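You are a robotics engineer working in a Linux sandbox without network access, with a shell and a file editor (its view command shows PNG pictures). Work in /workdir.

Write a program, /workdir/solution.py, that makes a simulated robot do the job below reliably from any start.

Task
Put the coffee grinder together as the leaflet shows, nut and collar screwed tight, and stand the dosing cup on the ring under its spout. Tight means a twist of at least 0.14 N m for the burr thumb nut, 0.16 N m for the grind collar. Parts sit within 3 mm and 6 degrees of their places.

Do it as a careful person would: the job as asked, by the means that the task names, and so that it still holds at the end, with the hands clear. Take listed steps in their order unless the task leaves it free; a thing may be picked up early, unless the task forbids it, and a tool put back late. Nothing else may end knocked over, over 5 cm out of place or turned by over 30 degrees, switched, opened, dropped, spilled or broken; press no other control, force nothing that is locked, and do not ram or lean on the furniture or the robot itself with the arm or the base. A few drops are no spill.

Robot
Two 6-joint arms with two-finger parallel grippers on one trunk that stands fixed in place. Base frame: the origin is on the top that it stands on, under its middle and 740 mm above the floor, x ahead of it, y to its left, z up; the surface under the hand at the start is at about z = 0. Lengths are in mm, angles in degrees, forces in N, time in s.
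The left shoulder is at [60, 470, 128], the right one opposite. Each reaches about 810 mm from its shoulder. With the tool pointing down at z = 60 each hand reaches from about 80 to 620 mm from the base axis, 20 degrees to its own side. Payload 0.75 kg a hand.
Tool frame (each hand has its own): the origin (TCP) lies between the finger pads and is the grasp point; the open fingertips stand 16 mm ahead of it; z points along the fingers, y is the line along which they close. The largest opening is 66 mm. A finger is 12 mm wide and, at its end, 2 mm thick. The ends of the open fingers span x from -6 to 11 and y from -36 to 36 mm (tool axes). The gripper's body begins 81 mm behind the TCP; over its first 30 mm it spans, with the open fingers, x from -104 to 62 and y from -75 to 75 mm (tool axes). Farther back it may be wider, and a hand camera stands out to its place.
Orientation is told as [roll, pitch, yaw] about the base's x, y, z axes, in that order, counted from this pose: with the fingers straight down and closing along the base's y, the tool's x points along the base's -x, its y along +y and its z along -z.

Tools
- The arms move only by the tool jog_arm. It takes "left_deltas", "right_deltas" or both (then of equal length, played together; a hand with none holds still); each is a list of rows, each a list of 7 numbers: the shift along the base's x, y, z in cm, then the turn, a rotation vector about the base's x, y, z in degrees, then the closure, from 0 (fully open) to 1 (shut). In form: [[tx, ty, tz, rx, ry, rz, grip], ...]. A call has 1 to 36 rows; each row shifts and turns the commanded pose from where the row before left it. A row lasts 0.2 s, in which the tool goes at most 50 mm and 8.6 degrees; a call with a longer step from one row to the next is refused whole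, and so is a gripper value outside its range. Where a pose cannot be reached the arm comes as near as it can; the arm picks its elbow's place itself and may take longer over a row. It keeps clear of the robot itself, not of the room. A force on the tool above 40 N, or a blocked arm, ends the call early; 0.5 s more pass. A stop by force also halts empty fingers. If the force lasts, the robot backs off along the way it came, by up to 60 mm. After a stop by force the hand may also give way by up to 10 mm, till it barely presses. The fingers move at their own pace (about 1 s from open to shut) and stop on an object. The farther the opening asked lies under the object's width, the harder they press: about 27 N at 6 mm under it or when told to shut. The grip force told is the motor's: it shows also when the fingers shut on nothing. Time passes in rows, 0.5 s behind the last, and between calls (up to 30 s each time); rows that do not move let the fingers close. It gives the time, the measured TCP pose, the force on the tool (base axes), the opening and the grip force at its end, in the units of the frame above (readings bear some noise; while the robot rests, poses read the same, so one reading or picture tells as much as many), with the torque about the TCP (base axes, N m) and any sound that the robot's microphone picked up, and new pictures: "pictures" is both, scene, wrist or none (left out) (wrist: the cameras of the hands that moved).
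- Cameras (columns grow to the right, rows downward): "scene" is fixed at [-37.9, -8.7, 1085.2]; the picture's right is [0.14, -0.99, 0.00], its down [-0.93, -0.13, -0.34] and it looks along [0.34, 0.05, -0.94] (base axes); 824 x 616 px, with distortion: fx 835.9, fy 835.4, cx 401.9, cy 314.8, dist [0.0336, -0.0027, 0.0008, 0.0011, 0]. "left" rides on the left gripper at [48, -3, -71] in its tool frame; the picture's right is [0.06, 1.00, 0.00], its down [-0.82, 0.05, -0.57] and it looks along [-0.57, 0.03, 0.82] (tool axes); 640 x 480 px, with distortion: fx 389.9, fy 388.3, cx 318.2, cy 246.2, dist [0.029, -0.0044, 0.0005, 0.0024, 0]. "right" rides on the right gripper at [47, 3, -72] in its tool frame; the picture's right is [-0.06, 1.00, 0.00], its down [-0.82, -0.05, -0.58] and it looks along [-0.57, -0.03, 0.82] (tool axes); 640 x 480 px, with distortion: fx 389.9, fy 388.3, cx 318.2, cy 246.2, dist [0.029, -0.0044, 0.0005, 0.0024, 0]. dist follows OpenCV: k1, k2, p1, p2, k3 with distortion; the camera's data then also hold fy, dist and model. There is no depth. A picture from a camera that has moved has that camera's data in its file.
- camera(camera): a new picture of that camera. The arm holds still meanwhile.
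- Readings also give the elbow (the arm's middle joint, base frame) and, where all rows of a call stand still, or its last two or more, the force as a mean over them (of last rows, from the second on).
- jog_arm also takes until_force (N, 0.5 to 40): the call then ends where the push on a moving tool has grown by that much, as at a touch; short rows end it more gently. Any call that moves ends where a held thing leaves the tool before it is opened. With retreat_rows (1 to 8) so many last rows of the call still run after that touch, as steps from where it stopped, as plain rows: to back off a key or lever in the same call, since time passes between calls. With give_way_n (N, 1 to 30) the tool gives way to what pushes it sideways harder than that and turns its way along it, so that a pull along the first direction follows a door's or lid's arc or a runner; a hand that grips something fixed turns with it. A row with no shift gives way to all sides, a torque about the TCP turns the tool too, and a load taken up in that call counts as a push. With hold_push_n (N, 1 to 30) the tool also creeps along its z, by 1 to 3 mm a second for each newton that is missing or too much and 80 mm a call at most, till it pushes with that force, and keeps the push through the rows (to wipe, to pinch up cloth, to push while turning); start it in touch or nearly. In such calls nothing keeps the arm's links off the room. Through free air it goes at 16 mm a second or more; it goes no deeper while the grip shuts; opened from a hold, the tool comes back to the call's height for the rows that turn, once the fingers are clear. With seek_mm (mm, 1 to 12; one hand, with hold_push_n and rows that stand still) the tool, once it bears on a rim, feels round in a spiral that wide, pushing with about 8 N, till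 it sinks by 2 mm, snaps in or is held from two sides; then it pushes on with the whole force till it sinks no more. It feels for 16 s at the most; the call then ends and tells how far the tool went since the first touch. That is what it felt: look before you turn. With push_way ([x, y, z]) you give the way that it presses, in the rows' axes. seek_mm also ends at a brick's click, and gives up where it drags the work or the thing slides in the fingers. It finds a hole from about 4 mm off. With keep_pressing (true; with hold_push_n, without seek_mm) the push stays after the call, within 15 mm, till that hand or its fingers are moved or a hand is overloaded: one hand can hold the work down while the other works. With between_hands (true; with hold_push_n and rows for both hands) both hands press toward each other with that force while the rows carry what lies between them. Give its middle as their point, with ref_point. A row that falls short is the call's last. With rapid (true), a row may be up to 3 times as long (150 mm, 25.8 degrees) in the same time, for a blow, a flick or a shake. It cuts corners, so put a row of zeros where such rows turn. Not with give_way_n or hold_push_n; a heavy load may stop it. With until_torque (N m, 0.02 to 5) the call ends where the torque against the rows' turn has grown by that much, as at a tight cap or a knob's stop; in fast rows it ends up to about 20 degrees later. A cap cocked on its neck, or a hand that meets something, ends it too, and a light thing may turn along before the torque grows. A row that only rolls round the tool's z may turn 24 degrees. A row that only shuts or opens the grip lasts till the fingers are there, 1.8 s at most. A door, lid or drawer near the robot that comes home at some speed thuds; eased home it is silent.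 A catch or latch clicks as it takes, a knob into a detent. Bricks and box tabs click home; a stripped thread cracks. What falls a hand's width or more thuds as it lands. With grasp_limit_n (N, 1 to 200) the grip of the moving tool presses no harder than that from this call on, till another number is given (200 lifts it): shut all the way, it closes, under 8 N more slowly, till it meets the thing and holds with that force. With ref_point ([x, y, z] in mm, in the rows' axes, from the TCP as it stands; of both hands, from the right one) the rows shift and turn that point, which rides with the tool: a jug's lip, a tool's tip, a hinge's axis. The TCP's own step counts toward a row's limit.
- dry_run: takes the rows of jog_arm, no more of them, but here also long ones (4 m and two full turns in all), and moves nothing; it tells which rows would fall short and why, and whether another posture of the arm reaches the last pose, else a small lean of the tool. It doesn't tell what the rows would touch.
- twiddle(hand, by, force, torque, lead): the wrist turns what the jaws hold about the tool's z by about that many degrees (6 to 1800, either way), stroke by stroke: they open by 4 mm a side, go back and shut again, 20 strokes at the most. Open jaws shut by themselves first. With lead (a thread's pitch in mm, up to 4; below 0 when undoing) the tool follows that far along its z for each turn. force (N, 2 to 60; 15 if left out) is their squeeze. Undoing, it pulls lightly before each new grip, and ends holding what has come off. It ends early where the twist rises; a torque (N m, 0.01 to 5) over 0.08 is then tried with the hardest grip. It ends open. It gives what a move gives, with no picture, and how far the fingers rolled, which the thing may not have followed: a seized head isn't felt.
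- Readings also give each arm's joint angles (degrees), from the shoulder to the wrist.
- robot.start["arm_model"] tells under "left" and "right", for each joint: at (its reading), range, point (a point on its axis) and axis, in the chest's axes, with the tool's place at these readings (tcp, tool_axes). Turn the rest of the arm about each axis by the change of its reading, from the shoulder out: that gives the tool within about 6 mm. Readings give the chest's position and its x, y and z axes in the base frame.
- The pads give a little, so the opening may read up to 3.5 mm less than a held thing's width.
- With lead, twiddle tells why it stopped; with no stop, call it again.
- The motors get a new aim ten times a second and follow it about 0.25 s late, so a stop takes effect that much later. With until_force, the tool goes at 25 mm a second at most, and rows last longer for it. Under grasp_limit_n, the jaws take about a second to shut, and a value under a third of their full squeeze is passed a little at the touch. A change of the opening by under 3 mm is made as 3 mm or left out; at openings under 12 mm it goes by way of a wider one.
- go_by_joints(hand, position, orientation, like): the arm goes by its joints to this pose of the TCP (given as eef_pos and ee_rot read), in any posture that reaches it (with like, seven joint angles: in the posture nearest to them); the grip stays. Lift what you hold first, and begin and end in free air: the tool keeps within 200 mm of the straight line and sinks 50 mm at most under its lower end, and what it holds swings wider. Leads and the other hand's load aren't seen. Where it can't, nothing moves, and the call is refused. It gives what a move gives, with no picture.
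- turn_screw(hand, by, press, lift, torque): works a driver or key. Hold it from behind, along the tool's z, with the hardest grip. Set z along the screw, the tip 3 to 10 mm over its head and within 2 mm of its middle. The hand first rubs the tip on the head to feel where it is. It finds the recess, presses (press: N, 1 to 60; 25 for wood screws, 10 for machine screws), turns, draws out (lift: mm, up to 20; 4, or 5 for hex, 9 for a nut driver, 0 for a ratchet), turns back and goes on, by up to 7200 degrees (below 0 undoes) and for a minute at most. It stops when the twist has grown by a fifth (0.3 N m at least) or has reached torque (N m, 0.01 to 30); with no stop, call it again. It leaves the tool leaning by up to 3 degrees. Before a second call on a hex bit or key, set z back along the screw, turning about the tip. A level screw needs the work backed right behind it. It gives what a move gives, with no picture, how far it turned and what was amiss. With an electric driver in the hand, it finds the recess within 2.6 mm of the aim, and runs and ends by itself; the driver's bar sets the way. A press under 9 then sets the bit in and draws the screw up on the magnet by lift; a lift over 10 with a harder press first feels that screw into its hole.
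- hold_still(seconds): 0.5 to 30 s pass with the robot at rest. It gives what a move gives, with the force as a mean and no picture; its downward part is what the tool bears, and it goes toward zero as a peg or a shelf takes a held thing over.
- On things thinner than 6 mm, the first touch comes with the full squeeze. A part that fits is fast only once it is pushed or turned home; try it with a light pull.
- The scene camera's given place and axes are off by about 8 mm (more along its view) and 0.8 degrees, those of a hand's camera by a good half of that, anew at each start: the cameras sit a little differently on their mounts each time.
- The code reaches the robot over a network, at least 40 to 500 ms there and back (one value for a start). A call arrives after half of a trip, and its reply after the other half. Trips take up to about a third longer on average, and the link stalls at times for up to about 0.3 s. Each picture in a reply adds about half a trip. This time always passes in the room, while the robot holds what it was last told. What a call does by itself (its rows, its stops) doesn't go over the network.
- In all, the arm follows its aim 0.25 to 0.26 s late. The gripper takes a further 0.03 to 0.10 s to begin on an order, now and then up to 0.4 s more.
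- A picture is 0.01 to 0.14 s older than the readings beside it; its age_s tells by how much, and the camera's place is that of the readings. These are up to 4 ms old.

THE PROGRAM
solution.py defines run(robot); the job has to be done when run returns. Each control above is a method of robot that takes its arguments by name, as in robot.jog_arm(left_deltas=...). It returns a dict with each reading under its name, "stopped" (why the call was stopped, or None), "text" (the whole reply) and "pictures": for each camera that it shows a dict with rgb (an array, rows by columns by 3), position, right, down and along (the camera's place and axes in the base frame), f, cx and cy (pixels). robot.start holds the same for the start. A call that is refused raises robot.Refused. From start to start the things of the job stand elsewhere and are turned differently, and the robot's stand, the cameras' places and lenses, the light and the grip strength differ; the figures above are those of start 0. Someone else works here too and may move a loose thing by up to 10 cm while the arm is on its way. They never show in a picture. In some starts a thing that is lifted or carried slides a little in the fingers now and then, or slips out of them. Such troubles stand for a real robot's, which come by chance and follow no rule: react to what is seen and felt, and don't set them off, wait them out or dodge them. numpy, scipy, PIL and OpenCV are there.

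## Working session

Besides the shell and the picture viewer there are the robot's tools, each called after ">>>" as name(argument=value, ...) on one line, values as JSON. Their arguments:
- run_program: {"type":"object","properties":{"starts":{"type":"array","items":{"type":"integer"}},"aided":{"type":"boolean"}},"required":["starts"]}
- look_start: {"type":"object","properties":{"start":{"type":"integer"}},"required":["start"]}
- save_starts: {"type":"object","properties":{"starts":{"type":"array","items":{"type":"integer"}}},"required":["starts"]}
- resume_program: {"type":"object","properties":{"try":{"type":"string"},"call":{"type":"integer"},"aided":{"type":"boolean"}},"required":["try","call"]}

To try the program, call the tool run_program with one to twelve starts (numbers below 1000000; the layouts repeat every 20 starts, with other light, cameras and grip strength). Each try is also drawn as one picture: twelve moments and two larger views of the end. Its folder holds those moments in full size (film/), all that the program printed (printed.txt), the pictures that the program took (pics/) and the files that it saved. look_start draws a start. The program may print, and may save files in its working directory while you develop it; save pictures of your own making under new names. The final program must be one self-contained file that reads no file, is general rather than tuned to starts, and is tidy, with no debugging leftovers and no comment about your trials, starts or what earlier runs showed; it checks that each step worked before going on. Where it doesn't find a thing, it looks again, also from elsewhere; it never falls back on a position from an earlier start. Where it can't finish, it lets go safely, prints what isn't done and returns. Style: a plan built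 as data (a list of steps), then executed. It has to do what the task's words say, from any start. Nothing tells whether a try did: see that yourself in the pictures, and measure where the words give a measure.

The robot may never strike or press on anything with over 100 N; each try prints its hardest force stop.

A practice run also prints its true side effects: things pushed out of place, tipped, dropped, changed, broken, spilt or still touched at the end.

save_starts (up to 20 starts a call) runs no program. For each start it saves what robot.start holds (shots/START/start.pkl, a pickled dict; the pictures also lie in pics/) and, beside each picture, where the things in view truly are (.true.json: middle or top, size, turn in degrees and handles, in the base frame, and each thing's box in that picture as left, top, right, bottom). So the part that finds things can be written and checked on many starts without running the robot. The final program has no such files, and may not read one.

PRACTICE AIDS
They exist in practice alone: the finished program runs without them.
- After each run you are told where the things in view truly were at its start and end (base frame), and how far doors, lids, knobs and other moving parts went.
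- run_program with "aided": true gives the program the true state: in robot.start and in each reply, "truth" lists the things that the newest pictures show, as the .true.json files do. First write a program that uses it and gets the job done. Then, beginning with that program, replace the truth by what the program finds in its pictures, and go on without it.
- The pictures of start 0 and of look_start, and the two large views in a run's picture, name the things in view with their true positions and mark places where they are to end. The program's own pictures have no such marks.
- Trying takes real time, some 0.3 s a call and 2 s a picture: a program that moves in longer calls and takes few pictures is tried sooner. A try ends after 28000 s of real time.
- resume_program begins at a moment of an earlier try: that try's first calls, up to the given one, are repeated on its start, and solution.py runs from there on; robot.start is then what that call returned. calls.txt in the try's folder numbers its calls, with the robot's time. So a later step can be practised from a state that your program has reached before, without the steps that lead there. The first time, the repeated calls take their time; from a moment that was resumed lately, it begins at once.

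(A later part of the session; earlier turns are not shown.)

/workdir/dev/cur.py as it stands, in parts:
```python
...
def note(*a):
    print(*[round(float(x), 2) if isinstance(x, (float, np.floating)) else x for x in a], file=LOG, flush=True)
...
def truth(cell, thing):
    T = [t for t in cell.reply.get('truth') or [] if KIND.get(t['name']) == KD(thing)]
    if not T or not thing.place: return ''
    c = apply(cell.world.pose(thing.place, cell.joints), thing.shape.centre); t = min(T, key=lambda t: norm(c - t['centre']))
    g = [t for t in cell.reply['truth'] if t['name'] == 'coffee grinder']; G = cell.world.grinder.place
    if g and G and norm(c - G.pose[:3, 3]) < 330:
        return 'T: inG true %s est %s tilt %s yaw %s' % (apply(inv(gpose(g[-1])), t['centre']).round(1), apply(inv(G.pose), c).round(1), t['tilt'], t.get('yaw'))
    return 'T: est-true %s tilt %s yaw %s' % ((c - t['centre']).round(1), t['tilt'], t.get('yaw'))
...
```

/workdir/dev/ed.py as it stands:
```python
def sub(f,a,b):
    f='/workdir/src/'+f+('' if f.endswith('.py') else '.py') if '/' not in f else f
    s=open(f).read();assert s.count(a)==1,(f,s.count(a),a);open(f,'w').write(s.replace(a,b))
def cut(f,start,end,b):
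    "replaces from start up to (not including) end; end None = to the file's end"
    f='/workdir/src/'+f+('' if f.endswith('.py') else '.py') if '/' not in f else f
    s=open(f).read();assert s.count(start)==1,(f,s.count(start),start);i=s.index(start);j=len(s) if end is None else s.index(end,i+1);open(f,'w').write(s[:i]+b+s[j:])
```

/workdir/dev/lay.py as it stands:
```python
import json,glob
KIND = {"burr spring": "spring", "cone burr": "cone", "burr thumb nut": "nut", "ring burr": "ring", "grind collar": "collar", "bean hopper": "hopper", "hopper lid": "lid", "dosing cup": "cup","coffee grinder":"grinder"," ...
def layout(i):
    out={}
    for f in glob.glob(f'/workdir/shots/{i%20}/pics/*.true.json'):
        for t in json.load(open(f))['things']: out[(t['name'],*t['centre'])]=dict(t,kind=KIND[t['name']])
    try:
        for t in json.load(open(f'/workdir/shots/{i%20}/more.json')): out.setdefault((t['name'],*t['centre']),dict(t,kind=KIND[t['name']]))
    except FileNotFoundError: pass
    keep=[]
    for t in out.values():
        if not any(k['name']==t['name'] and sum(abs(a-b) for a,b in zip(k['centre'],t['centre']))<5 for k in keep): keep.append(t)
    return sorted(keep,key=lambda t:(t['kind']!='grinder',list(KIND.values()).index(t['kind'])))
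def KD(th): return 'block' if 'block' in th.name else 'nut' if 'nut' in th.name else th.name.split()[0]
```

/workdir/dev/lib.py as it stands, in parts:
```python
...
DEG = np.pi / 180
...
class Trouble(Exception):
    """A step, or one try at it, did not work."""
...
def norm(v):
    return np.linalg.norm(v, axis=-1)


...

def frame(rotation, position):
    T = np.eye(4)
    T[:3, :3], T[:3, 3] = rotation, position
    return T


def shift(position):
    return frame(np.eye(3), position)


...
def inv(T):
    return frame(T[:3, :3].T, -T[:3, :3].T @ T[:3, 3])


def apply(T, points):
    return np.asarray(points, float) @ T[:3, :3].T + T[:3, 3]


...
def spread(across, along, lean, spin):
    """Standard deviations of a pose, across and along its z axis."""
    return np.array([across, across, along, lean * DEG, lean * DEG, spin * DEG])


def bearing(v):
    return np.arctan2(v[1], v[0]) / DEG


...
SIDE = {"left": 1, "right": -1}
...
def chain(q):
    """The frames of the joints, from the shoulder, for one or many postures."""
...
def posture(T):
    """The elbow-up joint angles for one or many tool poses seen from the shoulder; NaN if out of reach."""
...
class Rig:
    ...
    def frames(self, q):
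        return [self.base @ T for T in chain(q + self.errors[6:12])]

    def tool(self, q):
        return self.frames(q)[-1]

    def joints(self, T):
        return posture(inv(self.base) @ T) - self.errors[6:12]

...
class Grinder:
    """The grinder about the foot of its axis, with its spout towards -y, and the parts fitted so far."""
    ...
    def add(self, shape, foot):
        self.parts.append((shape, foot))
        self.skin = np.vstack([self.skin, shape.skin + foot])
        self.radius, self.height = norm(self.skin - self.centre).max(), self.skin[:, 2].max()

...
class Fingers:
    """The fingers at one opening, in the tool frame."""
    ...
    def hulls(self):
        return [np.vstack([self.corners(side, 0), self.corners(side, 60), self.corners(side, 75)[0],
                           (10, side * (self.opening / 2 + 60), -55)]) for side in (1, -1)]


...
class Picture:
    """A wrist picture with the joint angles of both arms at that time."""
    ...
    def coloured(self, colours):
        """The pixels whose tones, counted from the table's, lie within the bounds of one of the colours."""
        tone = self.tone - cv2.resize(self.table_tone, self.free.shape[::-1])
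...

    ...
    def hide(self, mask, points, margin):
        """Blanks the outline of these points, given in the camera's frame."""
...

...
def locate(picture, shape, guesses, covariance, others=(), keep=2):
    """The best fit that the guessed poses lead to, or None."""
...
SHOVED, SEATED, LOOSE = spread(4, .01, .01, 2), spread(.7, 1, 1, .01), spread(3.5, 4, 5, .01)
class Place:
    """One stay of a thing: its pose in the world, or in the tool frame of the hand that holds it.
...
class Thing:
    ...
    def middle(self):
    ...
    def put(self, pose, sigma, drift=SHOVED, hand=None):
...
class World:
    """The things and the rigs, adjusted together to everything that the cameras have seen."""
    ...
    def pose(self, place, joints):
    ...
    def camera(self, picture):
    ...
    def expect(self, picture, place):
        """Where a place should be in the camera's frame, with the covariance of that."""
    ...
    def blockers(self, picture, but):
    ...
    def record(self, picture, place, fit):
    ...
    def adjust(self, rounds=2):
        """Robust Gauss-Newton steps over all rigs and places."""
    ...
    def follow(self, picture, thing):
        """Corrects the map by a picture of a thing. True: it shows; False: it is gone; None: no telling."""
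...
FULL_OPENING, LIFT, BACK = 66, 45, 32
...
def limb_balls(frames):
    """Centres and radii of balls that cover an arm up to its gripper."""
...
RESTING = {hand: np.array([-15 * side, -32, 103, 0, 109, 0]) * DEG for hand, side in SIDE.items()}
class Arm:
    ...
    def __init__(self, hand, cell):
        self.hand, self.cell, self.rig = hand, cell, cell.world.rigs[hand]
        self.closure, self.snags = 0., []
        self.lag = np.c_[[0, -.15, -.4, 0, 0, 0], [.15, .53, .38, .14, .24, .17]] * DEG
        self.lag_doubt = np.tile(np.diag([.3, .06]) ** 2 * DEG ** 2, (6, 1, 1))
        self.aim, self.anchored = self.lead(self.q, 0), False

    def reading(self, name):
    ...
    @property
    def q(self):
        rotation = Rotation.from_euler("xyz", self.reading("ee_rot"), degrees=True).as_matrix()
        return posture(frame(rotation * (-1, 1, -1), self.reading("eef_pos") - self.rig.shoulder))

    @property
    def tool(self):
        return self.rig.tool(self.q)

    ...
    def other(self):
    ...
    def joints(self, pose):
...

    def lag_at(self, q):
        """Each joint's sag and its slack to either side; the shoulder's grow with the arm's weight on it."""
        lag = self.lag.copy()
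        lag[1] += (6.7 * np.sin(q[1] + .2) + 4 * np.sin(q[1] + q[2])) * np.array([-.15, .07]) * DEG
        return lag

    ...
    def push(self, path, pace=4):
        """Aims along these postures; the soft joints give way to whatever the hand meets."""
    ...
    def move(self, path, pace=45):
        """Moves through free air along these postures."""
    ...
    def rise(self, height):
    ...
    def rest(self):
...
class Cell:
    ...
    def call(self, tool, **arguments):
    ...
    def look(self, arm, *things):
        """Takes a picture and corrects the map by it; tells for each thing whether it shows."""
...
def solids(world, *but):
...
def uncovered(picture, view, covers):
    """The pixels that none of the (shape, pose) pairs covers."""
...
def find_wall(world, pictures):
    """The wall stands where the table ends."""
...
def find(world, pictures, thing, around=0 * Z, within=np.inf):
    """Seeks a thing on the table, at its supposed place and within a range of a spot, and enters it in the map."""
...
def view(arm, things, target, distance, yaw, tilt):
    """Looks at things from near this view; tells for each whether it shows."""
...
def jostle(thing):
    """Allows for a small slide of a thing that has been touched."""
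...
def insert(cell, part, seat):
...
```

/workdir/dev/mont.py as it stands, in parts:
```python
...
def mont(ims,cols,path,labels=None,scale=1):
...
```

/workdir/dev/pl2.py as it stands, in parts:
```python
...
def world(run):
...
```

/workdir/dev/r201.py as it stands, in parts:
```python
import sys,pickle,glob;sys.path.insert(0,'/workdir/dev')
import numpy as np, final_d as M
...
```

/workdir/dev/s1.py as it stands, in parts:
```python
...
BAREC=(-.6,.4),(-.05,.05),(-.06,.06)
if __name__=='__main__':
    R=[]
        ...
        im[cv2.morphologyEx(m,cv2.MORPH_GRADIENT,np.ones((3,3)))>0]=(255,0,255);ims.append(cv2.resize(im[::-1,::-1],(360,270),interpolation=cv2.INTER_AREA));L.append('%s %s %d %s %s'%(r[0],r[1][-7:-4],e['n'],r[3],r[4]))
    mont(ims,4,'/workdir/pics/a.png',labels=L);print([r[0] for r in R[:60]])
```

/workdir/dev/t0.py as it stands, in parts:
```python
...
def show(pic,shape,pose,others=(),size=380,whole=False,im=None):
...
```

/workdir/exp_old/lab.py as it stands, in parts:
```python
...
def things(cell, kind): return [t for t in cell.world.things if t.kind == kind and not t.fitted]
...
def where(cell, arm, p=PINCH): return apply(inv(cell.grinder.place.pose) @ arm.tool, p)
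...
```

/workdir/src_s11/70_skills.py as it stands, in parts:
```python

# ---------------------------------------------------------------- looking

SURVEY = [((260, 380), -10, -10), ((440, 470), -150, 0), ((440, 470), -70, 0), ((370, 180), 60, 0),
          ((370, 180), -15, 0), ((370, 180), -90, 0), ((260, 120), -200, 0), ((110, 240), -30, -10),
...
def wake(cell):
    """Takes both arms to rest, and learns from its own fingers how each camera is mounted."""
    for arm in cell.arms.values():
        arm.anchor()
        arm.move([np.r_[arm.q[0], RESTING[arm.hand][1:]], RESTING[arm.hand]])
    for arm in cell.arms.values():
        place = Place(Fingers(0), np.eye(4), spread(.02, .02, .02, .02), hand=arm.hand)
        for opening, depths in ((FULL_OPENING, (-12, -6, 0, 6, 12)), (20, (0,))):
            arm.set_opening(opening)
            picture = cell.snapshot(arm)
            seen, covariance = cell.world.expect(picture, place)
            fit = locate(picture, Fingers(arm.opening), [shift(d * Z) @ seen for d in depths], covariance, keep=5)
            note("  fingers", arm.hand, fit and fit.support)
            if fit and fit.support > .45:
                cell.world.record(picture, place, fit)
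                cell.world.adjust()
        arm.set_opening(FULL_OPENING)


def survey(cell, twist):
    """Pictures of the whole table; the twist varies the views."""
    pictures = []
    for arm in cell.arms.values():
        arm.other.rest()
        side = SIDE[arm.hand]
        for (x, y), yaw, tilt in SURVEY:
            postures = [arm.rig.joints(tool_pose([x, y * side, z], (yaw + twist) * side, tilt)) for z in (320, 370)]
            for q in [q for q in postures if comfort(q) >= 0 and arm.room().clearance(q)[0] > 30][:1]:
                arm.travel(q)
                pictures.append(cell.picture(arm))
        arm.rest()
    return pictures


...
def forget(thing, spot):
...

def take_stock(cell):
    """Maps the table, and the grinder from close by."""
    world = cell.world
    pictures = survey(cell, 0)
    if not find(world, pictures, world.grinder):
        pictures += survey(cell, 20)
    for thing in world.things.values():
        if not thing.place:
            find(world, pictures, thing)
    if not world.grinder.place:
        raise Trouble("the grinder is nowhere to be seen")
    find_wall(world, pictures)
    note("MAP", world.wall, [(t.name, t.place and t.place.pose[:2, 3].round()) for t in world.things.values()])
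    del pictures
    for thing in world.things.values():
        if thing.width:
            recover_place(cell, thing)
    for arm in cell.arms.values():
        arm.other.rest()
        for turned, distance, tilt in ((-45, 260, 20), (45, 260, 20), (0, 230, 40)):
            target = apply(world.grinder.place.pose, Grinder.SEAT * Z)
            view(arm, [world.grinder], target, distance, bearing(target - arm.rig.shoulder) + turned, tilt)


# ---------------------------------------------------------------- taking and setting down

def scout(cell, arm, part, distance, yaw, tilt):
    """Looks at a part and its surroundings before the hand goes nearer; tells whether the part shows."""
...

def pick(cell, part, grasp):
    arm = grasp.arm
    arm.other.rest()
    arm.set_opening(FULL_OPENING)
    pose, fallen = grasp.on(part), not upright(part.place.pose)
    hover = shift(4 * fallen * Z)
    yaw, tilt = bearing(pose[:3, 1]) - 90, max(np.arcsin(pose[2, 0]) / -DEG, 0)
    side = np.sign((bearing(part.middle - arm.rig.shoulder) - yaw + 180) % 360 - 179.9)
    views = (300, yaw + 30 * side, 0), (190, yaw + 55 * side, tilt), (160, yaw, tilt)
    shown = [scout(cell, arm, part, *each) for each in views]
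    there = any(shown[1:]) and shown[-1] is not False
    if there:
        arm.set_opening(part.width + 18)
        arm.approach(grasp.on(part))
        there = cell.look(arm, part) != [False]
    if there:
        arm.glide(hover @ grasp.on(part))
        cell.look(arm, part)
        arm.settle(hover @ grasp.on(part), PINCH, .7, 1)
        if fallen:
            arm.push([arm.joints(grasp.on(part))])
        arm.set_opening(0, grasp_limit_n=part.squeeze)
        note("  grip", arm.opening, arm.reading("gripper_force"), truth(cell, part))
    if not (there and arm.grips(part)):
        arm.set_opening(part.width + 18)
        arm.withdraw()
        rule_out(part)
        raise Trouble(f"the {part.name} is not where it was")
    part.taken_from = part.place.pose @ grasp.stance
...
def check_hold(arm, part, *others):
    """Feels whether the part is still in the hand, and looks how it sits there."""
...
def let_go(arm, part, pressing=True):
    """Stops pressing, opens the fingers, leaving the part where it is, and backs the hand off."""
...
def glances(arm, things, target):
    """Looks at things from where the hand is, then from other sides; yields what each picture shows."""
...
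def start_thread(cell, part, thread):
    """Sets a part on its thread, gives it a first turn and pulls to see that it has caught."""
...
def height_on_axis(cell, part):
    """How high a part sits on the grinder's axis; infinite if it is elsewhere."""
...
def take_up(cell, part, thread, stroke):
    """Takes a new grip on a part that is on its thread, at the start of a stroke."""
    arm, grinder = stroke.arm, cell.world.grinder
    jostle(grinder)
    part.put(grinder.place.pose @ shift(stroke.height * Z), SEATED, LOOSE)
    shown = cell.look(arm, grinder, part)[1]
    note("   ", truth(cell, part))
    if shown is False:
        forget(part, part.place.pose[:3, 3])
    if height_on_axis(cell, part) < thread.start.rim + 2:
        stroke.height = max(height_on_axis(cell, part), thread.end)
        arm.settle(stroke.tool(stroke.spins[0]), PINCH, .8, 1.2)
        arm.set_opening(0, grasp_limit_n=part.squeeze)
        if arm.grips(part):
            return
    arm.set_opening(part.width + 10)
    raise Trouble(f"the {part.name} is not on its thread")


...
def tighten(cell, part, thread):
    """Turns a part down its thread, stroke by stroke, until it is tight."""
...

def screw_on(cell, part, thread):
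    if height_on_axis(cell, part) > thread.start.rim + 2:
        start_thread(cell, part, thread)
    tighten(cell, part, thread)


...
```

>>> run_program(starts=[209,215], aided=true)

```text
start 209: the program ran to its end; ended at 2373 s after 1335 calls; force stops 0; side effects: none; picture: runs/049_start209/film.png
truly, at the start (base frame, mm): coffee grinder middle [235.0, -11.0, 85.0], turned 95.0 degrees; burr spring middle [112.0, 265.0, 13.0], turned 3.0 degrees; burr spring middle [265.0, 232.0, 13.0], turned 158.0 degrees; burr spring middle [189.0, 134.0, 13.0], turned 52.0 degrees; cone burr middle [331.0, 399.0, 17.0], turned 170.0 degrees; ring burr middle [238.0, 317.0, 15.0], turned 59.0 degrees; bean hopper middle [233.0, -412.0, 34.0], turned 39.0 degrees; hopper lid middle [171.0, -186.0, 14.0], turned 61.0 degrees; dosing cup middle [-2.0, -136.0, 29.0], turned -59.0 degrees; burr thumb nut middle [243.0, 142.0, 8.0], turned 48.0 degrees; grind collar middle [318.0, -165.0, 26.0], turned -167.0 degrees; spring block middle [320.0, 225.0, 8.0], turned -90.0 degrees; grinder leaflet middle [517.0, 329.0, 133.0], turned -94.0 degrees
truly, at the end (base frame, mm): coffee grinder middle [237.0, -14.0, 85.0], turned 93.0 degrees; bean hopper middle [210.0, -16.0, 211.0], turned -156.0 degrees; hopper lid middle [210.0, -16.0, 252.0], turned 60.0 degrees; dosing cup middle [301.0, -10.0, 39.0], turned -7.0 degrees; grind collar middle [209.0, -16.0, 163.0], turned -140.0 degrees; spring block middle [320.0, 225.0, 8.0], turned -90.0 degrees; grinder leaflet middle [517.0, 329.0, 133.0], turned -94.0 degrees
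done

start 215: the program ran to its end; ended at 2055 s after 1187 calls; force stops 0; side effects: none; picture: runs/049_start215/film.png
truly, at the start (base frame, mm): coffee grinder middle [241.0, -151.0, 85.0], turned -75.0 degrees; burr spring middle [314.0, 224.0, 13.0], turned -35.0 degrees; burr spring middle [342.0, 125.0, 13.0], turned 92.0 degrees; burr spring middle [357.0, 284.0, 13.0], turned -156.0 degrees; cone burr middle [170.0, 169.0, 17.0], turned 113.0 degrees; ring burr middle [458.0, 37.0, 15.0], turned -68.0 degrees; bean hopper middle [462.0, -235.0, 34.0], turned 96.0 degrees; hopper lid middle [230.0, -304.0, 14.0], turned -173.0 degrees; dosing cup middle [427.0, -135.0, 29.0], turned -180.0 degrees; burr thumb nut middle [351.0, 1.0, 8.0], turned 79.0 degrees; grind collar middle [335.0, -365.0, 26.0], turned -19.0 degrees; grinder leaflet middle [579.0, 310.0, 133.0], turned -91.0 degrees; spring block middle [420.0, 175.0, 8.0], turned -90.0 degrees
truly, at the end (base frame, mm): coffee grinder middle [240.0, -150.0, 85.0], turned -76.0 degrees; bean hopper middle [267.0, -143.0, 211.0], turned 119.0 degrees; hopper lid middle [267.0, -144.0, 252.0], turned -164.0 degrees; dosing cup middle [177.0, -164.0, 39.0], turned 63.0 degrees; grind collar middle [267.0, -143.0, 163.0], turned 30.0 degrees; grinder leaflet middle [579.0, 310.0, 133.0], turned -91.0 degrees; spring block middle [420.0, 175.0, 8.0], turned -90.0 degrees
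done
```

```bash
cd /workdir && grep -h "^MAP" runs/049_start215/log.txt | cut -c1-700; grep -n "FORGET\|DISTURBED\|FOUND\|backing" runs/049_start215/log.txt | head -20; grep -h "leaflet" runs/049_start215/log.txt | head; cat > dev/off.py <<'E'
"rebuilds pictures of a final run (no log) from their camera data"
import sys,glob,json,os;sys.path.insert(0,'/workdir/dev')
import numpy as np,cv2
np.set_printoptions(precision=2,suppress=True,linewidth=190)
def files(run):
    return {int(os.path.basename(f).split('_')[0]):f for f in glob.glob(f'/workdir/runs/{run}/pics/*_[lr]*.json')}
def load(M,run,n):
    f=files(run)[n];d=json.load(open(f));h='left' if 'left' in f else 'right';d['rgb']=cv2.imread(f[:-4]+'png')[...,::-1].copy()
    rig=M.Rig(h);R=np.c_[d['right'],d['down'],d['along']];u,_,v=np.linalg.svd(R);cam=M.frame(u@v,d['position'])
    q=M.posture(M.inv(rig.base)@cam@M.inv(rig.design))
    return M.Picture(d,h,{**M.RESTING,h:q})
def picture(M,W,run,n,opening=66):
    p=load(M,run,n);view=M.inv(W.camera(p))
    for h in M.SIDE:
        rig=W.rigs[h];tool=rig.tool(p.joints[h])
        for hull in M.Fingers(opening if h==p.hand else 66).hulls():p.hide(p.free,M.apply(view@tool,hull),4)
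        for c in M.limb_balls(rig.frames(p.joints[h]))[0][:9 if h==p.hand else None]:p.hide(p.free,M.apply(view,c+32*M.CUBE),4)
        if h!=p.hand:p.hide(p.free,M.apply(view@tool,M.GRIPPER_BODY),4)
    return p
def wake(M,run):
    W=M.World();ns=sorted(k for k in files(run) if k)
    for i in (0,2):
        h=load(M,run,ns[i]).hand;place=M.Place(M.Fingers(0),np.eye(4),M.spread(.02,.02,.02,.02),hand=h)
        for n,o,depths in ((ns[i],66,(-12,-6,0,6,12)),(ns[i+1],20,(0,))):
            p=load(M,run,n);seen,cov=W.expect(p,place)
            fit=M.locate(p,M.Fingers(o),[M.shift(d*M.Z)@seen for d in depths],cov,keep=5)
            if fit and fit.support>.45:W.record(p,place,fit);W.adjust()
    return W,ns[4:]
def stock(M,run):
    W,ns=wake(M,run);P=[picture(M,W,run,n) for n in ns[:18]]
    M.find(W,P,W.grinder)
    for t in W.things.values():
        if not t.place:M.find(W,P,t)
    M.find_wall(W,P);return W,P
if __name__=='__main__':
    import lib as M;M.note=lambda *a:print(*a) if 'leaflet' in a else None
    W,P=stock(M,sys.argv[1]);print(W.wall)
    for t in W.things.values():print(t.name,t.place and (t.place.pose[:3,3],round(M.bearing(t.place.pose[:3,0]))))
E
time python3 dev/off.py 047_start215
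```

```text
MAP 780 [('grinder', array([ 270., -151.])), ('leaflet', array([488., 302.])), ('ring burr', array([462.,  29.])), ('collar', array([ 334., -372.])), ('lid', array([ 229., -311.])), ('spring block', array([425., 169.])), ('hopper', array([ 462., -244.])), ('cup', array([ 429., -143.])), ('thumb nut', array([354.,  -6.])), ('cone burr', array([174., 164.])), ('spring 1', array([318., 219.])), ('spring 2', array([362., 279.])), ('spring 3', array([346., 118.]))]
     leaflet 0.59 [487.02 298.59   0.6 ] [0.45 0.   0.89] 1.11 0
MAP 780 [('grinder', array([ 270., -151.])), ('leaflet', array([488., 302.])), ('ring burr', array([462.,  29.])), ('collar', array([ 334., -372.])), ('lid', array([ 229., -311.])), ('spring block', array([425., 169.])), ('hopper', array([ 462., -244.])), ('cup', array([ 429., -143.])), ('thumb nut', array([354.,  -6.])), ('cone burr', array([174., 164.])), ('spring 1', array([318., 219.])), ('spring 2', array([362., 279.])), ('spring 3', array([346., 118.]))]
     leaflet 0.6100704798048251 [487.06 300.7    0.6 ] [ 0.45 -0.01  0.89] 1.1504884093943812 0Traceback (most recent call last):
  File "/workdir/dev/off.py", line 37, in <module>
    W,P=stock(M,sys.argv[1]);print(W.wall)
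        ~~~~~^^^^^^^^^^^^^^^
  File "/workdir/dev/off.py", line 33, in stock
    if not t.place:M.find(W,P,t)
                   ~~~~~~^^^^^^^
  File "/workdir/dev/lib.py", line 1445, in find
    note("    ", thing.name, contrast, pose[:3, 3], pose[:3, 2], merit, misses)
    ~~~~^^^^^^^^^^^^^^^^^^^^^^^^^^^^^^^^^^^^^^^^^^^^^^^^^^^^^^^^^^^^^^^^^^^^^^^
  File "/workdir/dev/off.py", line 36, in <lambda>
    import lib as M;M.note=lambda *a:print(*a) if 'leaflet' in a else None
                                                  ^^^^^^^^^^^^^^
ValueError: The truth value of an array with more than one element is ambiguous. Use a.any() or a.all()

real	0m6.241s
user	0m5.718s
sys	0m0.362s
```

```bash
cd /workdir && sed -i "s/if 'leaflet' in a else None/if a[1:2]==('leaflet',) else None/" dev/off.py && python3 dev/off.py 047_start215 && cat > dev/o215.py <<'E'
from off import *
import lib as M;M.note=lambda *a:print(*a) if a[1:2]==('ring burr',) else None
run='047_start215';W,P=stock(M,run);ring=W.things['ring burr'];last=ring.middle
for n in 'cone burr','thumb nut','spring 1','spring 2','spring 3':del W.things[n]
ring.place=None
Q=[picture(M,W,run,n) for n in (771,773,775,778,780,782)]
print(M.find(W,Q,ring,last,180),ring.place and ring.middle)
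ims=[]
for p in Q:
    u=M.uncovered(p,M.inv(W.camera(p)),M.solids(W,ring));im=p.rgb[...,::-1].copy();im[u==0]//=3;im[p.coloured(ring.colours)>0]=(255,0,255);ims.append(cv2.resize(im[::-1,::-1],(512,384)))
from mont import mont
mont(ims,3,'/workdir/pics/a.png')
E
cd dev && python3 o215.py
```

```text
     leaflet 0.6100704798048251 [487.06 300.7    0.6 ] [ 0.45 -0.01  0.89] 1.1504884093943812 0
780
grinder (array([ 269.16, -151.72,    0.22]), -76)
leaflet (array([489.44, 301.58,   3.98]), -2)
ring burr (array([461.31,  27.67,   0.12]), -7)
collar (array([ 332.83, -373.3 ,   -0.1 ]), -5)
lid (array([ 228.11, -311.68,   -0.08]), 5)
spring block (array([424.47, 166.48,   1.01]), 89)
hopper (array([ 460.99, -245.35,    0.03]), -2)
cup (array([ 428.03, -143.88,    0.02]), -5)
thumb nut (array([353.64,  -7.63,   0.03]), -5)
cone burr (array([173.53, 162.24,   0.12]), 9)
spring 1 (array([318.33, 216.46,  -0.09]), 5)
spring 2 (array([362.46, 278.05,  -0.16]), 2)
spring 3 (array([345.65, 117.31,  -0.13]), 4)
     ring burr 0.43662297263646044 [456.96  30.44   0.  ] [0. 0. 1.] 1.0254670758726 0
     ring burr 0.48263568446495275 [537.7    1.79   0.  ] [0. 0. 1.] 1.0446084174979882 0
True [541.31  -0.23  14.78]
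```

View /workdir/pics/a.png

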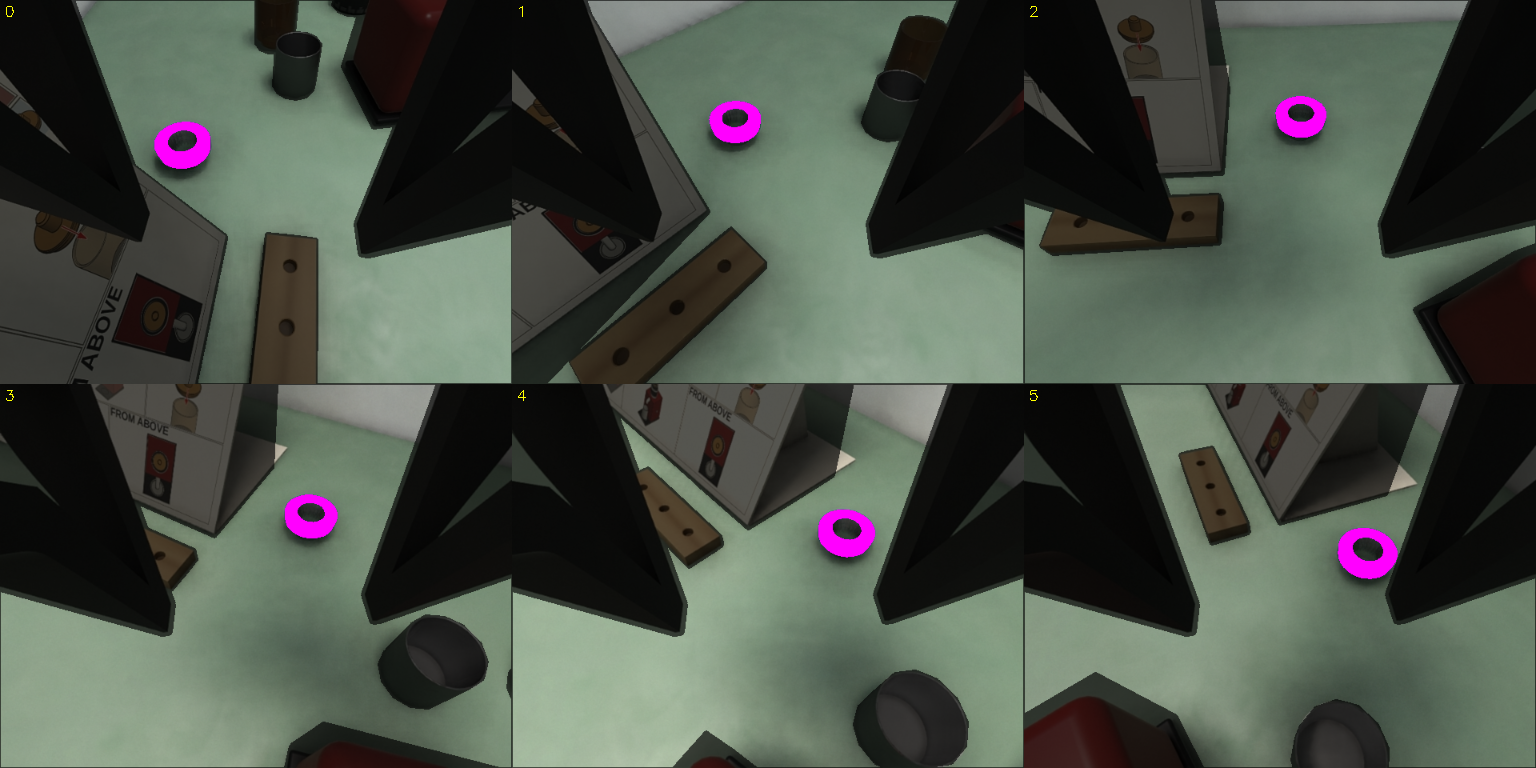

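```bash
cd /workdir; awk '/KEPT s8/,/KEPT s9/' runs/049_start209/log.txt | awk '/STROKE/,0' | grep -v rises | cut -c1-170 | head -70
```

```text
STROKE right 0.0 280
     follow right grinder [(np.float64(0.62), 1.2, 187), (np.float64(0.62), 1.2, 187)]
       same [-0.38  0.09 -0.   -0.   -0.   -0.04]
     follow right collar [(np.float64(0.7), 0.7, 234), (np.float64(0.7), 0.2, 234)]
       same [-0.34 -0.29 -0.21 -0.15  0.39  0.  ]
     follow right grinder [(np.float64(0.59), 0.4, 153), (np.float64(0.58), 0.3, 153)]
       same [-0.1   0.29  0.   -0.    0.    0.12]
     follow right collar [(np.float64(0.7), 0.6, 212), (np.float64(0.7), 0.1, 212)]
       same [-0.14 -0.17 -0.23 -0.29  0.48  0.  ]
    T: inG true [ -0.5   0.2 167. ] est [  0.2  -0.3 167.1] tilt 0 yaw 121.0
   settle 1 [ 0.52 -0.5  -1.05]
 -0.03  0.  ]
  stroke 141.27 [ -0.61  -0.53 183.97] 56.5 33.4 T: inG true [ -0.5   0.2 166. ] est [  0.2  -0.3 167.1] tilt 0 yaw -158.0
     follow right grinder [(np.float64(0.58), 1.4, 153), (np.float64(0.58), 0.5, 153)]
       same [-0.8  -0.57  0.    0.   -0.   -0.57]
     follow right collar [(np.float64(0.72), 1.6, 220), (np.float64(0.72), 0.3, 220)]
       same [-0.67 -0.87 -0.12 -0.19  0.39 -0.  ]
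    T: inG true [ -0.5   0.2 166. ] est [  0.4  -0.2 165.8] tilt 0 yaw -158.0
   settle 1 [ 0.46  0.03 -0.75]
  0.01  0.05]
  stroke 139.98 [ -1.28  -1.13 182.47] 55.7 32.9 T: inG true [  0.5   0.  165. ] est [  0.4  -0.2 165.8] tilt 0 yaw -79.0
     follow right grinder [(np.float64(0.59), 2.4, 152), (np.float64(0.59), 0.9, 152)]
       same [-1.14 -0.87  0.    0.   -0.   -0.87]
     follow right collar [(np.float64(0.7), 2.2, 211), (np.float64(0.71), 0.5, 210)]
       same [-0.98 -1.02 -0.12 -0.2   0.19 -0.  ]
    T: inG true [  0.5   0.  165. ] est [  0.4  -0.  164.5] tilt 0 yaw -79.0
   settle 1 [0.66 0.33 1.14]
 -0.01  0.02  0.02  0.01 -0.06 -0.01  0.02 -0.01  0.02  0.01 -0.02 -0.05 -0.03 -0.01 -0.01 -0.05 -0.06 -0.03  0.   -0.02  0.04 -0.01 -0.04 -0.02  0.05  0.04  0.07 -0.01 -
  0.02  0.05  0.03  0.01  0.01  0.    0.03  0.03  0.04 -0.03  0.    0.01  0.09  0.08  0.03  0.02  0.01  0.03  0.01  0.    0.01 -0.01  0.01  0.01 -0.01  0.    0.03 -0.06 -
 -0.04 -0.01 -0.01  0.    0.06  0.  ]
  stroke 138.69 [  0.98   0.14 184.77] 56.2 32.5 T: inG true [ -0.5   0.1 164. ] est [  0.4  -0.  164.5] tilt 0 yaw 2.0
     follow right grinder [(np.float64(0.62), 0.5, 159), (np.float64(0.62), 0.3, 159)]
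       same [ 0.09 -0.01  0.    0.   -0.   -0.23]
     follow right collar [(np.float64(0.71), 0.7, 221), (np.float64(0.71), 0.2, 221)]
       same [-0.02 -0.41  0.17 -0.27  0.55 -0.  ]
    T: inG true [ -0.5   0.1 164. ] est [  0.1  -0.3 163.5] tilt 0 yaw 2.0
   settle 4 [ 0.57 -0.15 -0.47]
  BITE [0.15 0.2  0.27]
  stroke 137.69 [ -0.67   0.2  181.36] 56.2 33.0 T: inG true [ -0.5   0.1 163. ] est [  0.1  -0.3 163.5] tilt 0 yaw -135.0
     follow right grinder [(np.float64(0.58), 0.7, 158), (np.float64(0.58), 0.7, 158)]
       same [ 0.04  0.08 -0.   -0.   -0.   -0.17]
     follow right collar [(np.float64(0.69), 0.6, 213), (np.float64(0.69), 0.1, 213)]
       same [-0.05 -0.33 -0.01 -0.18  0.5  -0.  ]
    T: inG true [ -0.5   0.1 163. ] est [  0.1  -0.3 162.8] tilt 0 yaw -136.0
   settle 1 [ 0.06 -0.41 -0.79]
  BITE [0.24 0.28]
  stroke 137 [ -0.17   0.1  181.42] 55.8 33.0 T: inG true [ -0.5   0.1 163. ] est [  0.1  -0.3 162.8] tilt 0 yaw -140.0
     follow right grinder [(np.float64(0.68), 1.0, 188), (np.float64(0.68), 1.0, 188)]
       same [-0.22 -0.33 -0.    0.   -0.   -0.09]
     follow right collar [(np.float64(0.7), 1.0, 236), (np.float64(0.7), 0.2, 236)]
       same [-0.27 -0.6   0.12 -0.04  0.54 -0.  ]
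  confirm collar True [-0.06 -0.3   0.12] 0.54 T: inG true [ -0.5   0.1 163. ] est [  0.2  -0.3 162.9] tilt 0 yaw -140.0
KEPT s9 call 1193 t 2091.5
```

```bash
cd /workdir && cat > dev/o209.py <<'E'
from off import *
import lib as M
from t0 import show
M.note=lambda *a:None
run='047_start209';W,P=stock(M,run);g=W.grinder;col=W.things['collar']
ns=sorted(k for k in files(run) if k)
for n in ns[22:28]:
    W.follow(picture(M,W,run,n),g)
for n,f in (('cone burr',M.Grinder.FLOOR),('thumb nut',161),('ring burr',139)):g.shape.add(W.things.pop(n).shape,f*M.Z)
for k in '123':W.things.pop('spring '+k)
M.note=lambda *a:print(*a)
g.put(g.place.pose,M.spread(5,.01,.01,3))
for n in (741,747):print(n,W.follow(picture(M,W,run,n),g),g.place.pose[:2,3])
ims=[]
for n,h in ((788,141.2),(828,141.2),(869,140.1),(910,139),(914,139),(916,139),(918,139)):
    M.jostle(g);col.put(g.place.pose@M.shift(h*M.Z),M.SEATED,M.LOOSE);p=picture(M,W,run,n)
    print(n,[W.follow(p,t) for t in (g,col)],g.place.pose[:2,3],M.bearing(g.place.pose[:3,0]),(M.inv(g.place.pose)@col.place.pose)[:3,3])
    ims.append(show(p,g.shape,W.expect(p,g.place)[0],W.blockers(p,g),whole=True,size=500))
from mont import mont
mont(ims[1:],3,'/workdir/pics/a.png')
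E
cd dev && python3 o209.py
```

```text
     follow left grinder [(np.float64(0.7), 1.0, 288), (np.float64(0.7), 1.0, 288)]
       same [-0.11  0.14  0.    0.   -0.   -0.33]
741 True [212.14 -15.61]
     follow left grinder [(np.float64(0.73), 1.2, 328), (np.float64(0.73), 1.1, 329)]
       same [ 0.1   0.08  0.    0.   -0.    0.07]
747 True [212.04 -15.52]
     follow right grinder [(np.float64(0.62), 1.2, 171), (np.float64(0.62), 1.1, 171)]
       same [-0.27 -0.18 -0.    0.   -0.    0.07]
     follow right collar [(np.float64(0.72), 0.8, 243), (np.float64(0.72), 0.2, 243)]
       same [-0.24 -0.28  0.1  -0.21  0.4  -0.  ]
788 [True, True] [211.9  -15.54] 94.88751694397573 [ -0.24  -0.42 141.3 ]
     follow right grinder [(np.float64(0.62), 0.8, 154), (np.float64(0.62), 0.8, 154)]
       same [-0.08  0.01 -0.   -0.   -0.    0.04]
     follow right collar [(np.float64(0.7), 0.6, 216), (np.float64(0.7), 0.2, 216)]
       same [-0.19 -0.31 -0.13 -0.27  0.33  0.  ]
828 [True, True] [211.75 -15.54] 94.92548300342187 [ -0.2   -0.47 141.07]
     follow right grinder [(np.float64(0.62), 0.7, 156), (np.float64(0.62), 0.7, 156)]
       same [ 0.04  0.09  0.   -0.   -0.    0.12]
     follow right collar [(np.float64(0.7), 0.6, 222), (np.float64(0.7), 0.1, 222)]
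       same [-0.12 -0.3  -0.01 -0.29  0.37  0.  ]
869 [True, True] [211.57 -15.48] 95.04140899116 [ -0.19  -0.48 140.09]
     follow right grinder [(np.float64(0.33), 3.0, 150), (np.float64(0.29), 2.0, 143)]
     follow right collar [(np.float64(0.72), 4.6, 197), (np.float64(0.73), 1.1, 198)]
       moved [-4.37 -2.94 -0.27  0.2   0.1   0.  ]
910 [False, True] [211.57 -15.48] 95.04140899116 [ -4.37  -2.94 138.73]
     follow right grinder [(np.float64(0.8), 5.9, 210), (np.float64(0.8), 1.9, 210)]
       moved [-4.38 -2.49  0.    0.    0.   -3.79]
     follow right collar [(np.float64(0.76), 4.2, 259), (np.float64(0.76), 1.2, 258)]
       moved [-2.75 -4.24 -2.26 -0.72 -0.93 -0.  ]
914 [True, True] [214.39 -19.6 ] 91.23962262673243 [  1.71  -1.68 136.74]
     follow right grinder [(np.float64(0.84), 1.8, 68), (np.float64(0.84), 1.7, 68)]
       same [ 0.53 -0.22  0.    0.    0.   -0.08]
     follow right collar [(np.float64(0.71), 1.3, 250), (np.float64(0.71), 0.4, 250)]
       same [ 0.31 -0.27 -0.76  0.25  0.13 -0.  ]
916 [True, True] [214.56 -19.11] 91.15410378404866 [ -0.17  -0.08 138.24]
     follow right grinder [(np.float64(0.8), 1.3, 109), (np.float64(0.81), 1.2, 107)]
       same [-0.58  0.3   0.    0.   -0.    0.27]
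     follow right collar [(np.float64(0.7), 0.8, 249), (np.float64(0.7), 0.2, 249)]
       same [ 0.13  0.09 -0.76  0.15  0.14 -0.  ]
918 [True, True] [214.28 -19.75] 91.43514693237539 [  0.77  -0.21 138.24]
```

```bash
cd /workdir && cat dev/ed.py && cat dev/pl.py && cat > /tmp/e.py <<'E'
import sys;sys.path.insert(0,'/workdir/dev')
from ed import *
E
grep -n "anchor" src/*.py
```

```text
def sub(f,a,b):
    f='/workdir/src/'+f+('' if f.endswith('.py') else '.py') if '/' not in f else f
    s=open(f).read();assert s.count(a)==1,(f,s.count(a),a);open(f,'w').write(s.replace(a,b))
def cut(f,start,end,b):
    "replaces from start up to (not including) end; end None = to the file's end"
    f='/workdir/src/'+f+('' if f.endswith('.py') else '.py') if '/' not in f else f
    s=open(f).read();assert s.count(start)==1,(f,s.count(start),start);i=s.index(start);j=len(s) if end is None else s.index(end,i+1);open(f,'w').write(s[:i]+b+s[j:])
"offline planner feasibility on the 20 mapped worlds"
from t0 import *
import lib
lib.note=lambda *a:None
class FakeArm(Arm):
    q=property(lambda s:RESTING[s.hand]);opening=66
def fake(W):
    c=Cell.__new__(Cell);c.world=W;c.arms={h:FakeArm(h,c) for h in SIDE};return c
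def one(i):
    W=pickle.load(open('/workdir/dev/W%d.pkl'%i,'rb'));c=fake(W);[setattr(t,'pinch',u.pinch) for t,u in zip(W.things.values(),inventory())];G=W.grinder;out=[];t0=time.time()
    for st in PLAN[2:]:
        p=W.things[st.part]
        if st.skill is tighten:
            th=st.details[0];h=th.start.foot[2]
            try:s=best_stroke(c,p,(th.end,h));out.append('[%s%d:%d]'%(s.arm.hand[0],s.tilt,s.spins[0]-s.spins[-1]))
            except Trouble:out.append('[NO STROKE]')
            G.shape.add(p.shape,th.end*Z);p.place=None;continue
        goal=cup_goal(c,p) if st.skill is stand_cup else st.details[0].goal(G) if st.skill is insert else st.details[0].start.goal(G,FIRST_TURN)
        txt=KD(p)[:3]+' '
        for k in range(3):
            g=choose_grasp(c,p,goal)
            if g:
                txt+='%s%d(%.0f,%.0f)'%(g.arm.hand[0],round(np.arcsin(g.grip[2,0])/-DEG),best_grasp(g.arm,p,g.grip)[0],best_course(g.arm,p,g.grip,goal)[0]);break
            fs=free_spots(c.arms['left'],p);g=choose_grasp(c,p,fs)
            if not g:txt+='NO PICK';break
            co=best_course(g.arm,p,g.grip,fs)[1];p.put(shift(co.way[-1]),p.place.sigma);txt+=g.arm.hand[0]+'>'
        else:txt+='FAIL'
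        out.append(txt)
        if st.skill is insert:G.shape.add(p.shape,st.details[0].foot);p.place=None
    return '%d %.0fs '%(i,time.time()-t0)+' '.join(out)
from lay import KD
if __name__=='__main__':
    from multiprocessing import Pool
    for l in Pool(2).imap(one,[int(a) for a in sys.argv[1:]] or range(20,40)):print(l,flush=True)
src/50_motion.py:119:        self.aim, self.anchored = self.lead(self.q, 0), False
src/50_motion.py:181:                self.aim, self.anchored = self.q, False
src/50_motion.py:185:    def anchor(self):
src/50_motion.py:187:        if self.anchored:
src/50_motion.py:195:            self.anchored = True
src/50_motion.py:234:        if self.anchored:
src/50_motion.py:249:        self.anchor()
src/50_motion.py:295:        self.anchor()
src/70_skills.py:13:        arm.anchor()
src/70_skills.py:307:    arm.aim, arm.anchored = arm.lead(arm.q, 0), False
src/70_skills.py:403:    arm.anchor()
```

```bash
cd /workdir && cat > /tmp/e.py <<'E'
import sys;sys.path.insert(0,'/workdir/dev')
from ed import *
sub('50_motion','''        self.closure, self.snags = 0., []
''','''        self.closure, self.snags, self.signs = 0., [], np.where([1, 0, 0, 1, 0, 1], -SIDE[hand], 1)
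''')
sub('50_motion','''    def q(self):
        rotation = Rotation.from_euler("xyz", self.reading("ee_rot"), degrees=True).as_matrix()
        return posture(frame(rotation * (-1, 1, -1), self.reading("eef_pos") - self.rig.shoulder))
''','''    def q(self):
        """The joint angles. The tool's pose tells them more finely, except when the arm is stretched out."""
        rotation = Rotation.from_euler("xyz", self.reading("ee_rot"), degrees=True).as_matrix()
        fine = posture(frame(rotation * (-1, 1, -1), self.reading("eef_pos") - self.rig.shoulder))
        coarse = np.delete(self.reading("joint angles"), 2) * self.signs * DEG
        return fine if abs(fine - coarse).max() < 2 * DEG else coarse
''')
cut('50_motion','    def anchor(self):','    def lag_at','''    def command(self, aim):
        """Goes to an aim by the joints, so that the rows count from a known pose."""
        pose = chain(aim)[-1]
        orientation = Rotation.from_matrix(pose[:3, :3] * (-1, 1, -1)).as_euler("xyz", degrees=True)
        with suppress(Trouble):
            self.cell.call("go_by_joints", hand=self.hand, position=(pose[:3, 3] + self.rig.shoulder).tolist(),
                           orientation=orientation.tolist(), like=np.insert(aim * self.signs / DEG, 2, 0).tolist())
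            self.aim, self.anchored = aim, True

    def anchor(self):
        if not self.anchored:
            self.command(self.aim)

''')
sub('70_skills','''        arm.anchor()
        arm.move([np.r_[arm.q[0], RESTING[arm.hand][1:]], RESTING[arm.hand]])
''','''        drawn_in = np.r_[arm.q[0], RESTING[arm.hand][1:]]
        arm.command(drawn_in)
        arm.move([drawn_in, RESTING[arm.hand]])
''')
sub('70_skills','''    pictures = []
    for arm in cell.arms.values():
        heading = bearing(spot - arm.rig.shoulder)
        for turned in (-60, 0, 60) if norm(spot - arm.rig.shoulder) < 400 + distance * 1.2 else ():
''','''    pictures, nearest = [], min(norm(spot - rig.shoulder) for rig in cell.world.rigs.values())
    for arm in cell.arms.values():
        heading = bearing(spot - arm.rig.shoulder)
        for turned in (-60, 0, 60) if norm(spot - arm.rig.shoulder) < max(400 + distance * 1.2, nearest + 50) else ():
''')
sub('70_skills','''def take_stock(cell):''','''def measure_grinder(cell):
    """Looks at the grinder from several sides with both cameras."""
    grinder, shown = cell.world.grinder, []
    for arm in cell.arms.values():
        arm.other.rest()
        for turned, distance, tilt in ((-45, 260, 20), (45, 260, 20), (0, 230, 40)):
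            target = apply(grinder.place.pose, Grinder.SEAT * Z)
            shown += view(arm, [grinder], target, distance, bearing(target - arm.rig.shoulder) + turned, tilt)
    if not any(shown):
        forget(grinder, grinder.middle)
        raise Trouble("the grinder is not where it was")


def take_stock(cell):''')
cut('70_skills','''    for arm in cell.arms.values():
        arm.other.rest()
        for turned, distance, tilt in ((-45, 260, 20), (45, 260, 20), (0, 230, 40)):
            target = apply(world.grinder''','''

# ---------------------------------------------------------------- taking''','''    measure_grinder(cell)
''')
sub('70_skills','''    cell.look(arm, part)
    arm.rise(LIFT)
    check_hold(arm, part)
''','''    cell.look(arm, part)
    if part.taken_from[2, 3] > 100 and not comes_loose(arm):
        let_go(arm, part)
        raise Trouble(f"the {part.name} is stuck on the grinder")
    arm.rise(LIFT)
    check_hold(arm, part)
''')
sub('70_skills','''def pick(cell, part, grasp):''','''def comes_loose(arm):
    """Pulls lightly upwards, and tells whether the hand gets anywhere."""
    before = arm.tool
    arm.push([arm.joints(shift(10 * Z) @ before)])
    return arm.tool[2, 3] > before[2, 3] + 3.5


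def pick(cell, part, grasp):''')
sub('70_skills','''    shown = cell.look(arm, grinder, part)[1]
    note("   ", truth(cell, part))
    if shown is False:
        forget(part, part.place.pose[:3, 3])
    if height_on_axis(cell, part) < thread.start.rim + 2:
''','''    shown = cell.look(arm, grinder, part)[1]
    note("   ", truth(cell, part))
    if shown is not False and height_on_axis(cell, part) < thread.start.rim + 2:
''')
cut('70_skills','def screw_on(','\n\n# ------','''def look_over(cell, part):
    """Measures the grinder anew, which may have slid, and then a part that should sit on its axis."""
    grinder = cell.world.grinder
    grinder.put(grinder.place.pose, 1.5 * SHOVED)
    measure_grinder(cell)
    part.put(grinder.place.pose @ shift(part.place.pose[2, 3] * Z), SEATED, LOOSE)
    if not any(shown for _, shown in glances(cell.arms["right"], [grinder, part], part.middle)):
        forget(part, part.middle)


def screw_on(cell, part, thread):
    if part.place and not part.place.hand and part.middle[2] > Grinder.FLOOR:
        look_over(cell, part)
    if height_on_axis(cell, part) > thread.start.rim + 2:
        start_thread(cell, part, thread)
    tighten(cell, part, thread)
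''')
E
python3 /tmp/e.py && python3 build.py && python3 dev/lint.py; grep -n "def screw_on" -A12 src/70_skills.py; grep -n "def take_stock" -A24 src/70_skills.py; cat exp/cup.py | head -40; ls exp
```

```text
unused import run
518:def screw_on(cell, part, thread):
519-    if part.place and not part.place.hand and part.middle[2] > Grinder.FLOOR:
520-        look_over(cell, part)
521-    if height_on_axis(cell, part) > thread.start.rim + 2:
522-        start_thread(cell, part, thread)
523-    tighten(cell, part, thread)
524-
525-
526-# ---------------------------------------------------------------- the cup
527-
528-def cup_goals(cell, cup):
529-    """The ways in under the spout that are clear for the cup."""
530-    grinder, room = cell.world.grinder, planning_room(cell.arms["left"], cup, FULL_OPENING)
127:def take_stock(cell):
128-    """Maps the table, and the grinder from close by."""
129-    world = cell.world
130-    pictures = survey(cell, 0)
131-    if not find(world, pictures, world.grinder):
132-        pictures += survey(cell, 20)
133-    for thing in world.things.values():
134-        if not thing.place:
135-            find(world, pictures, thing)
136-    if not world.grinder.place:
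137-        raise Trouble("the grinder is nowhere to be seen")
138-    find_wall(world, pictures)
139-    note("MAP", world.wall, [(t.name, t.place and t.place.pose[:2, 3].round()) for t in world.things.values()])
140-    del pictures
141-    for thing in world.things.values():
142-        if thing.width:
143-            recover_place(cell, thing)
144-    measure_grinder(cell)
145-
146-
147-# ---------------------------------------------------------------- taking and setting down
148-
149-def scout(cell, arm, part, distance, yaw, tilt):
150-    """Looks at a part and its surroundings before the hand goes nearer; tells whether the part shows."""
151-    picture = picture_from(arm, part.middle, distance + part.width / 2, yaw, tilt)
# cup step only; the first set-down is put 3.5 mm off on purpose
def go(rec):
    cell = Cell(rec)
    for step in PLAN[:2]: perform(cell, step)
    first, glide = [True], Course.glide
    a = np.random.default_rng(int(abs(rec.start['left_eef_pos'][0] * 10))).uniform(0, 360)
    off = turn(Z, a)[:3, 0] * 3.5
    def g(s, foot, *k):
        hit = first[0] and norm(foot - Grinder.RING - 1.6 * Z) < .01
        if hit: first[0] = False; note("  staged", off)
        glide(s, foot + off * hit, *k)
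    Course.glide = g
    print(perform(cell, PLAN[-1]) or "done")
    clear_hands(cell)
all.py
crowd.py
cup.py
drop.py
e1.py
e21.py
g1.py
lab.py
rec.py
run.py
topple.py
```

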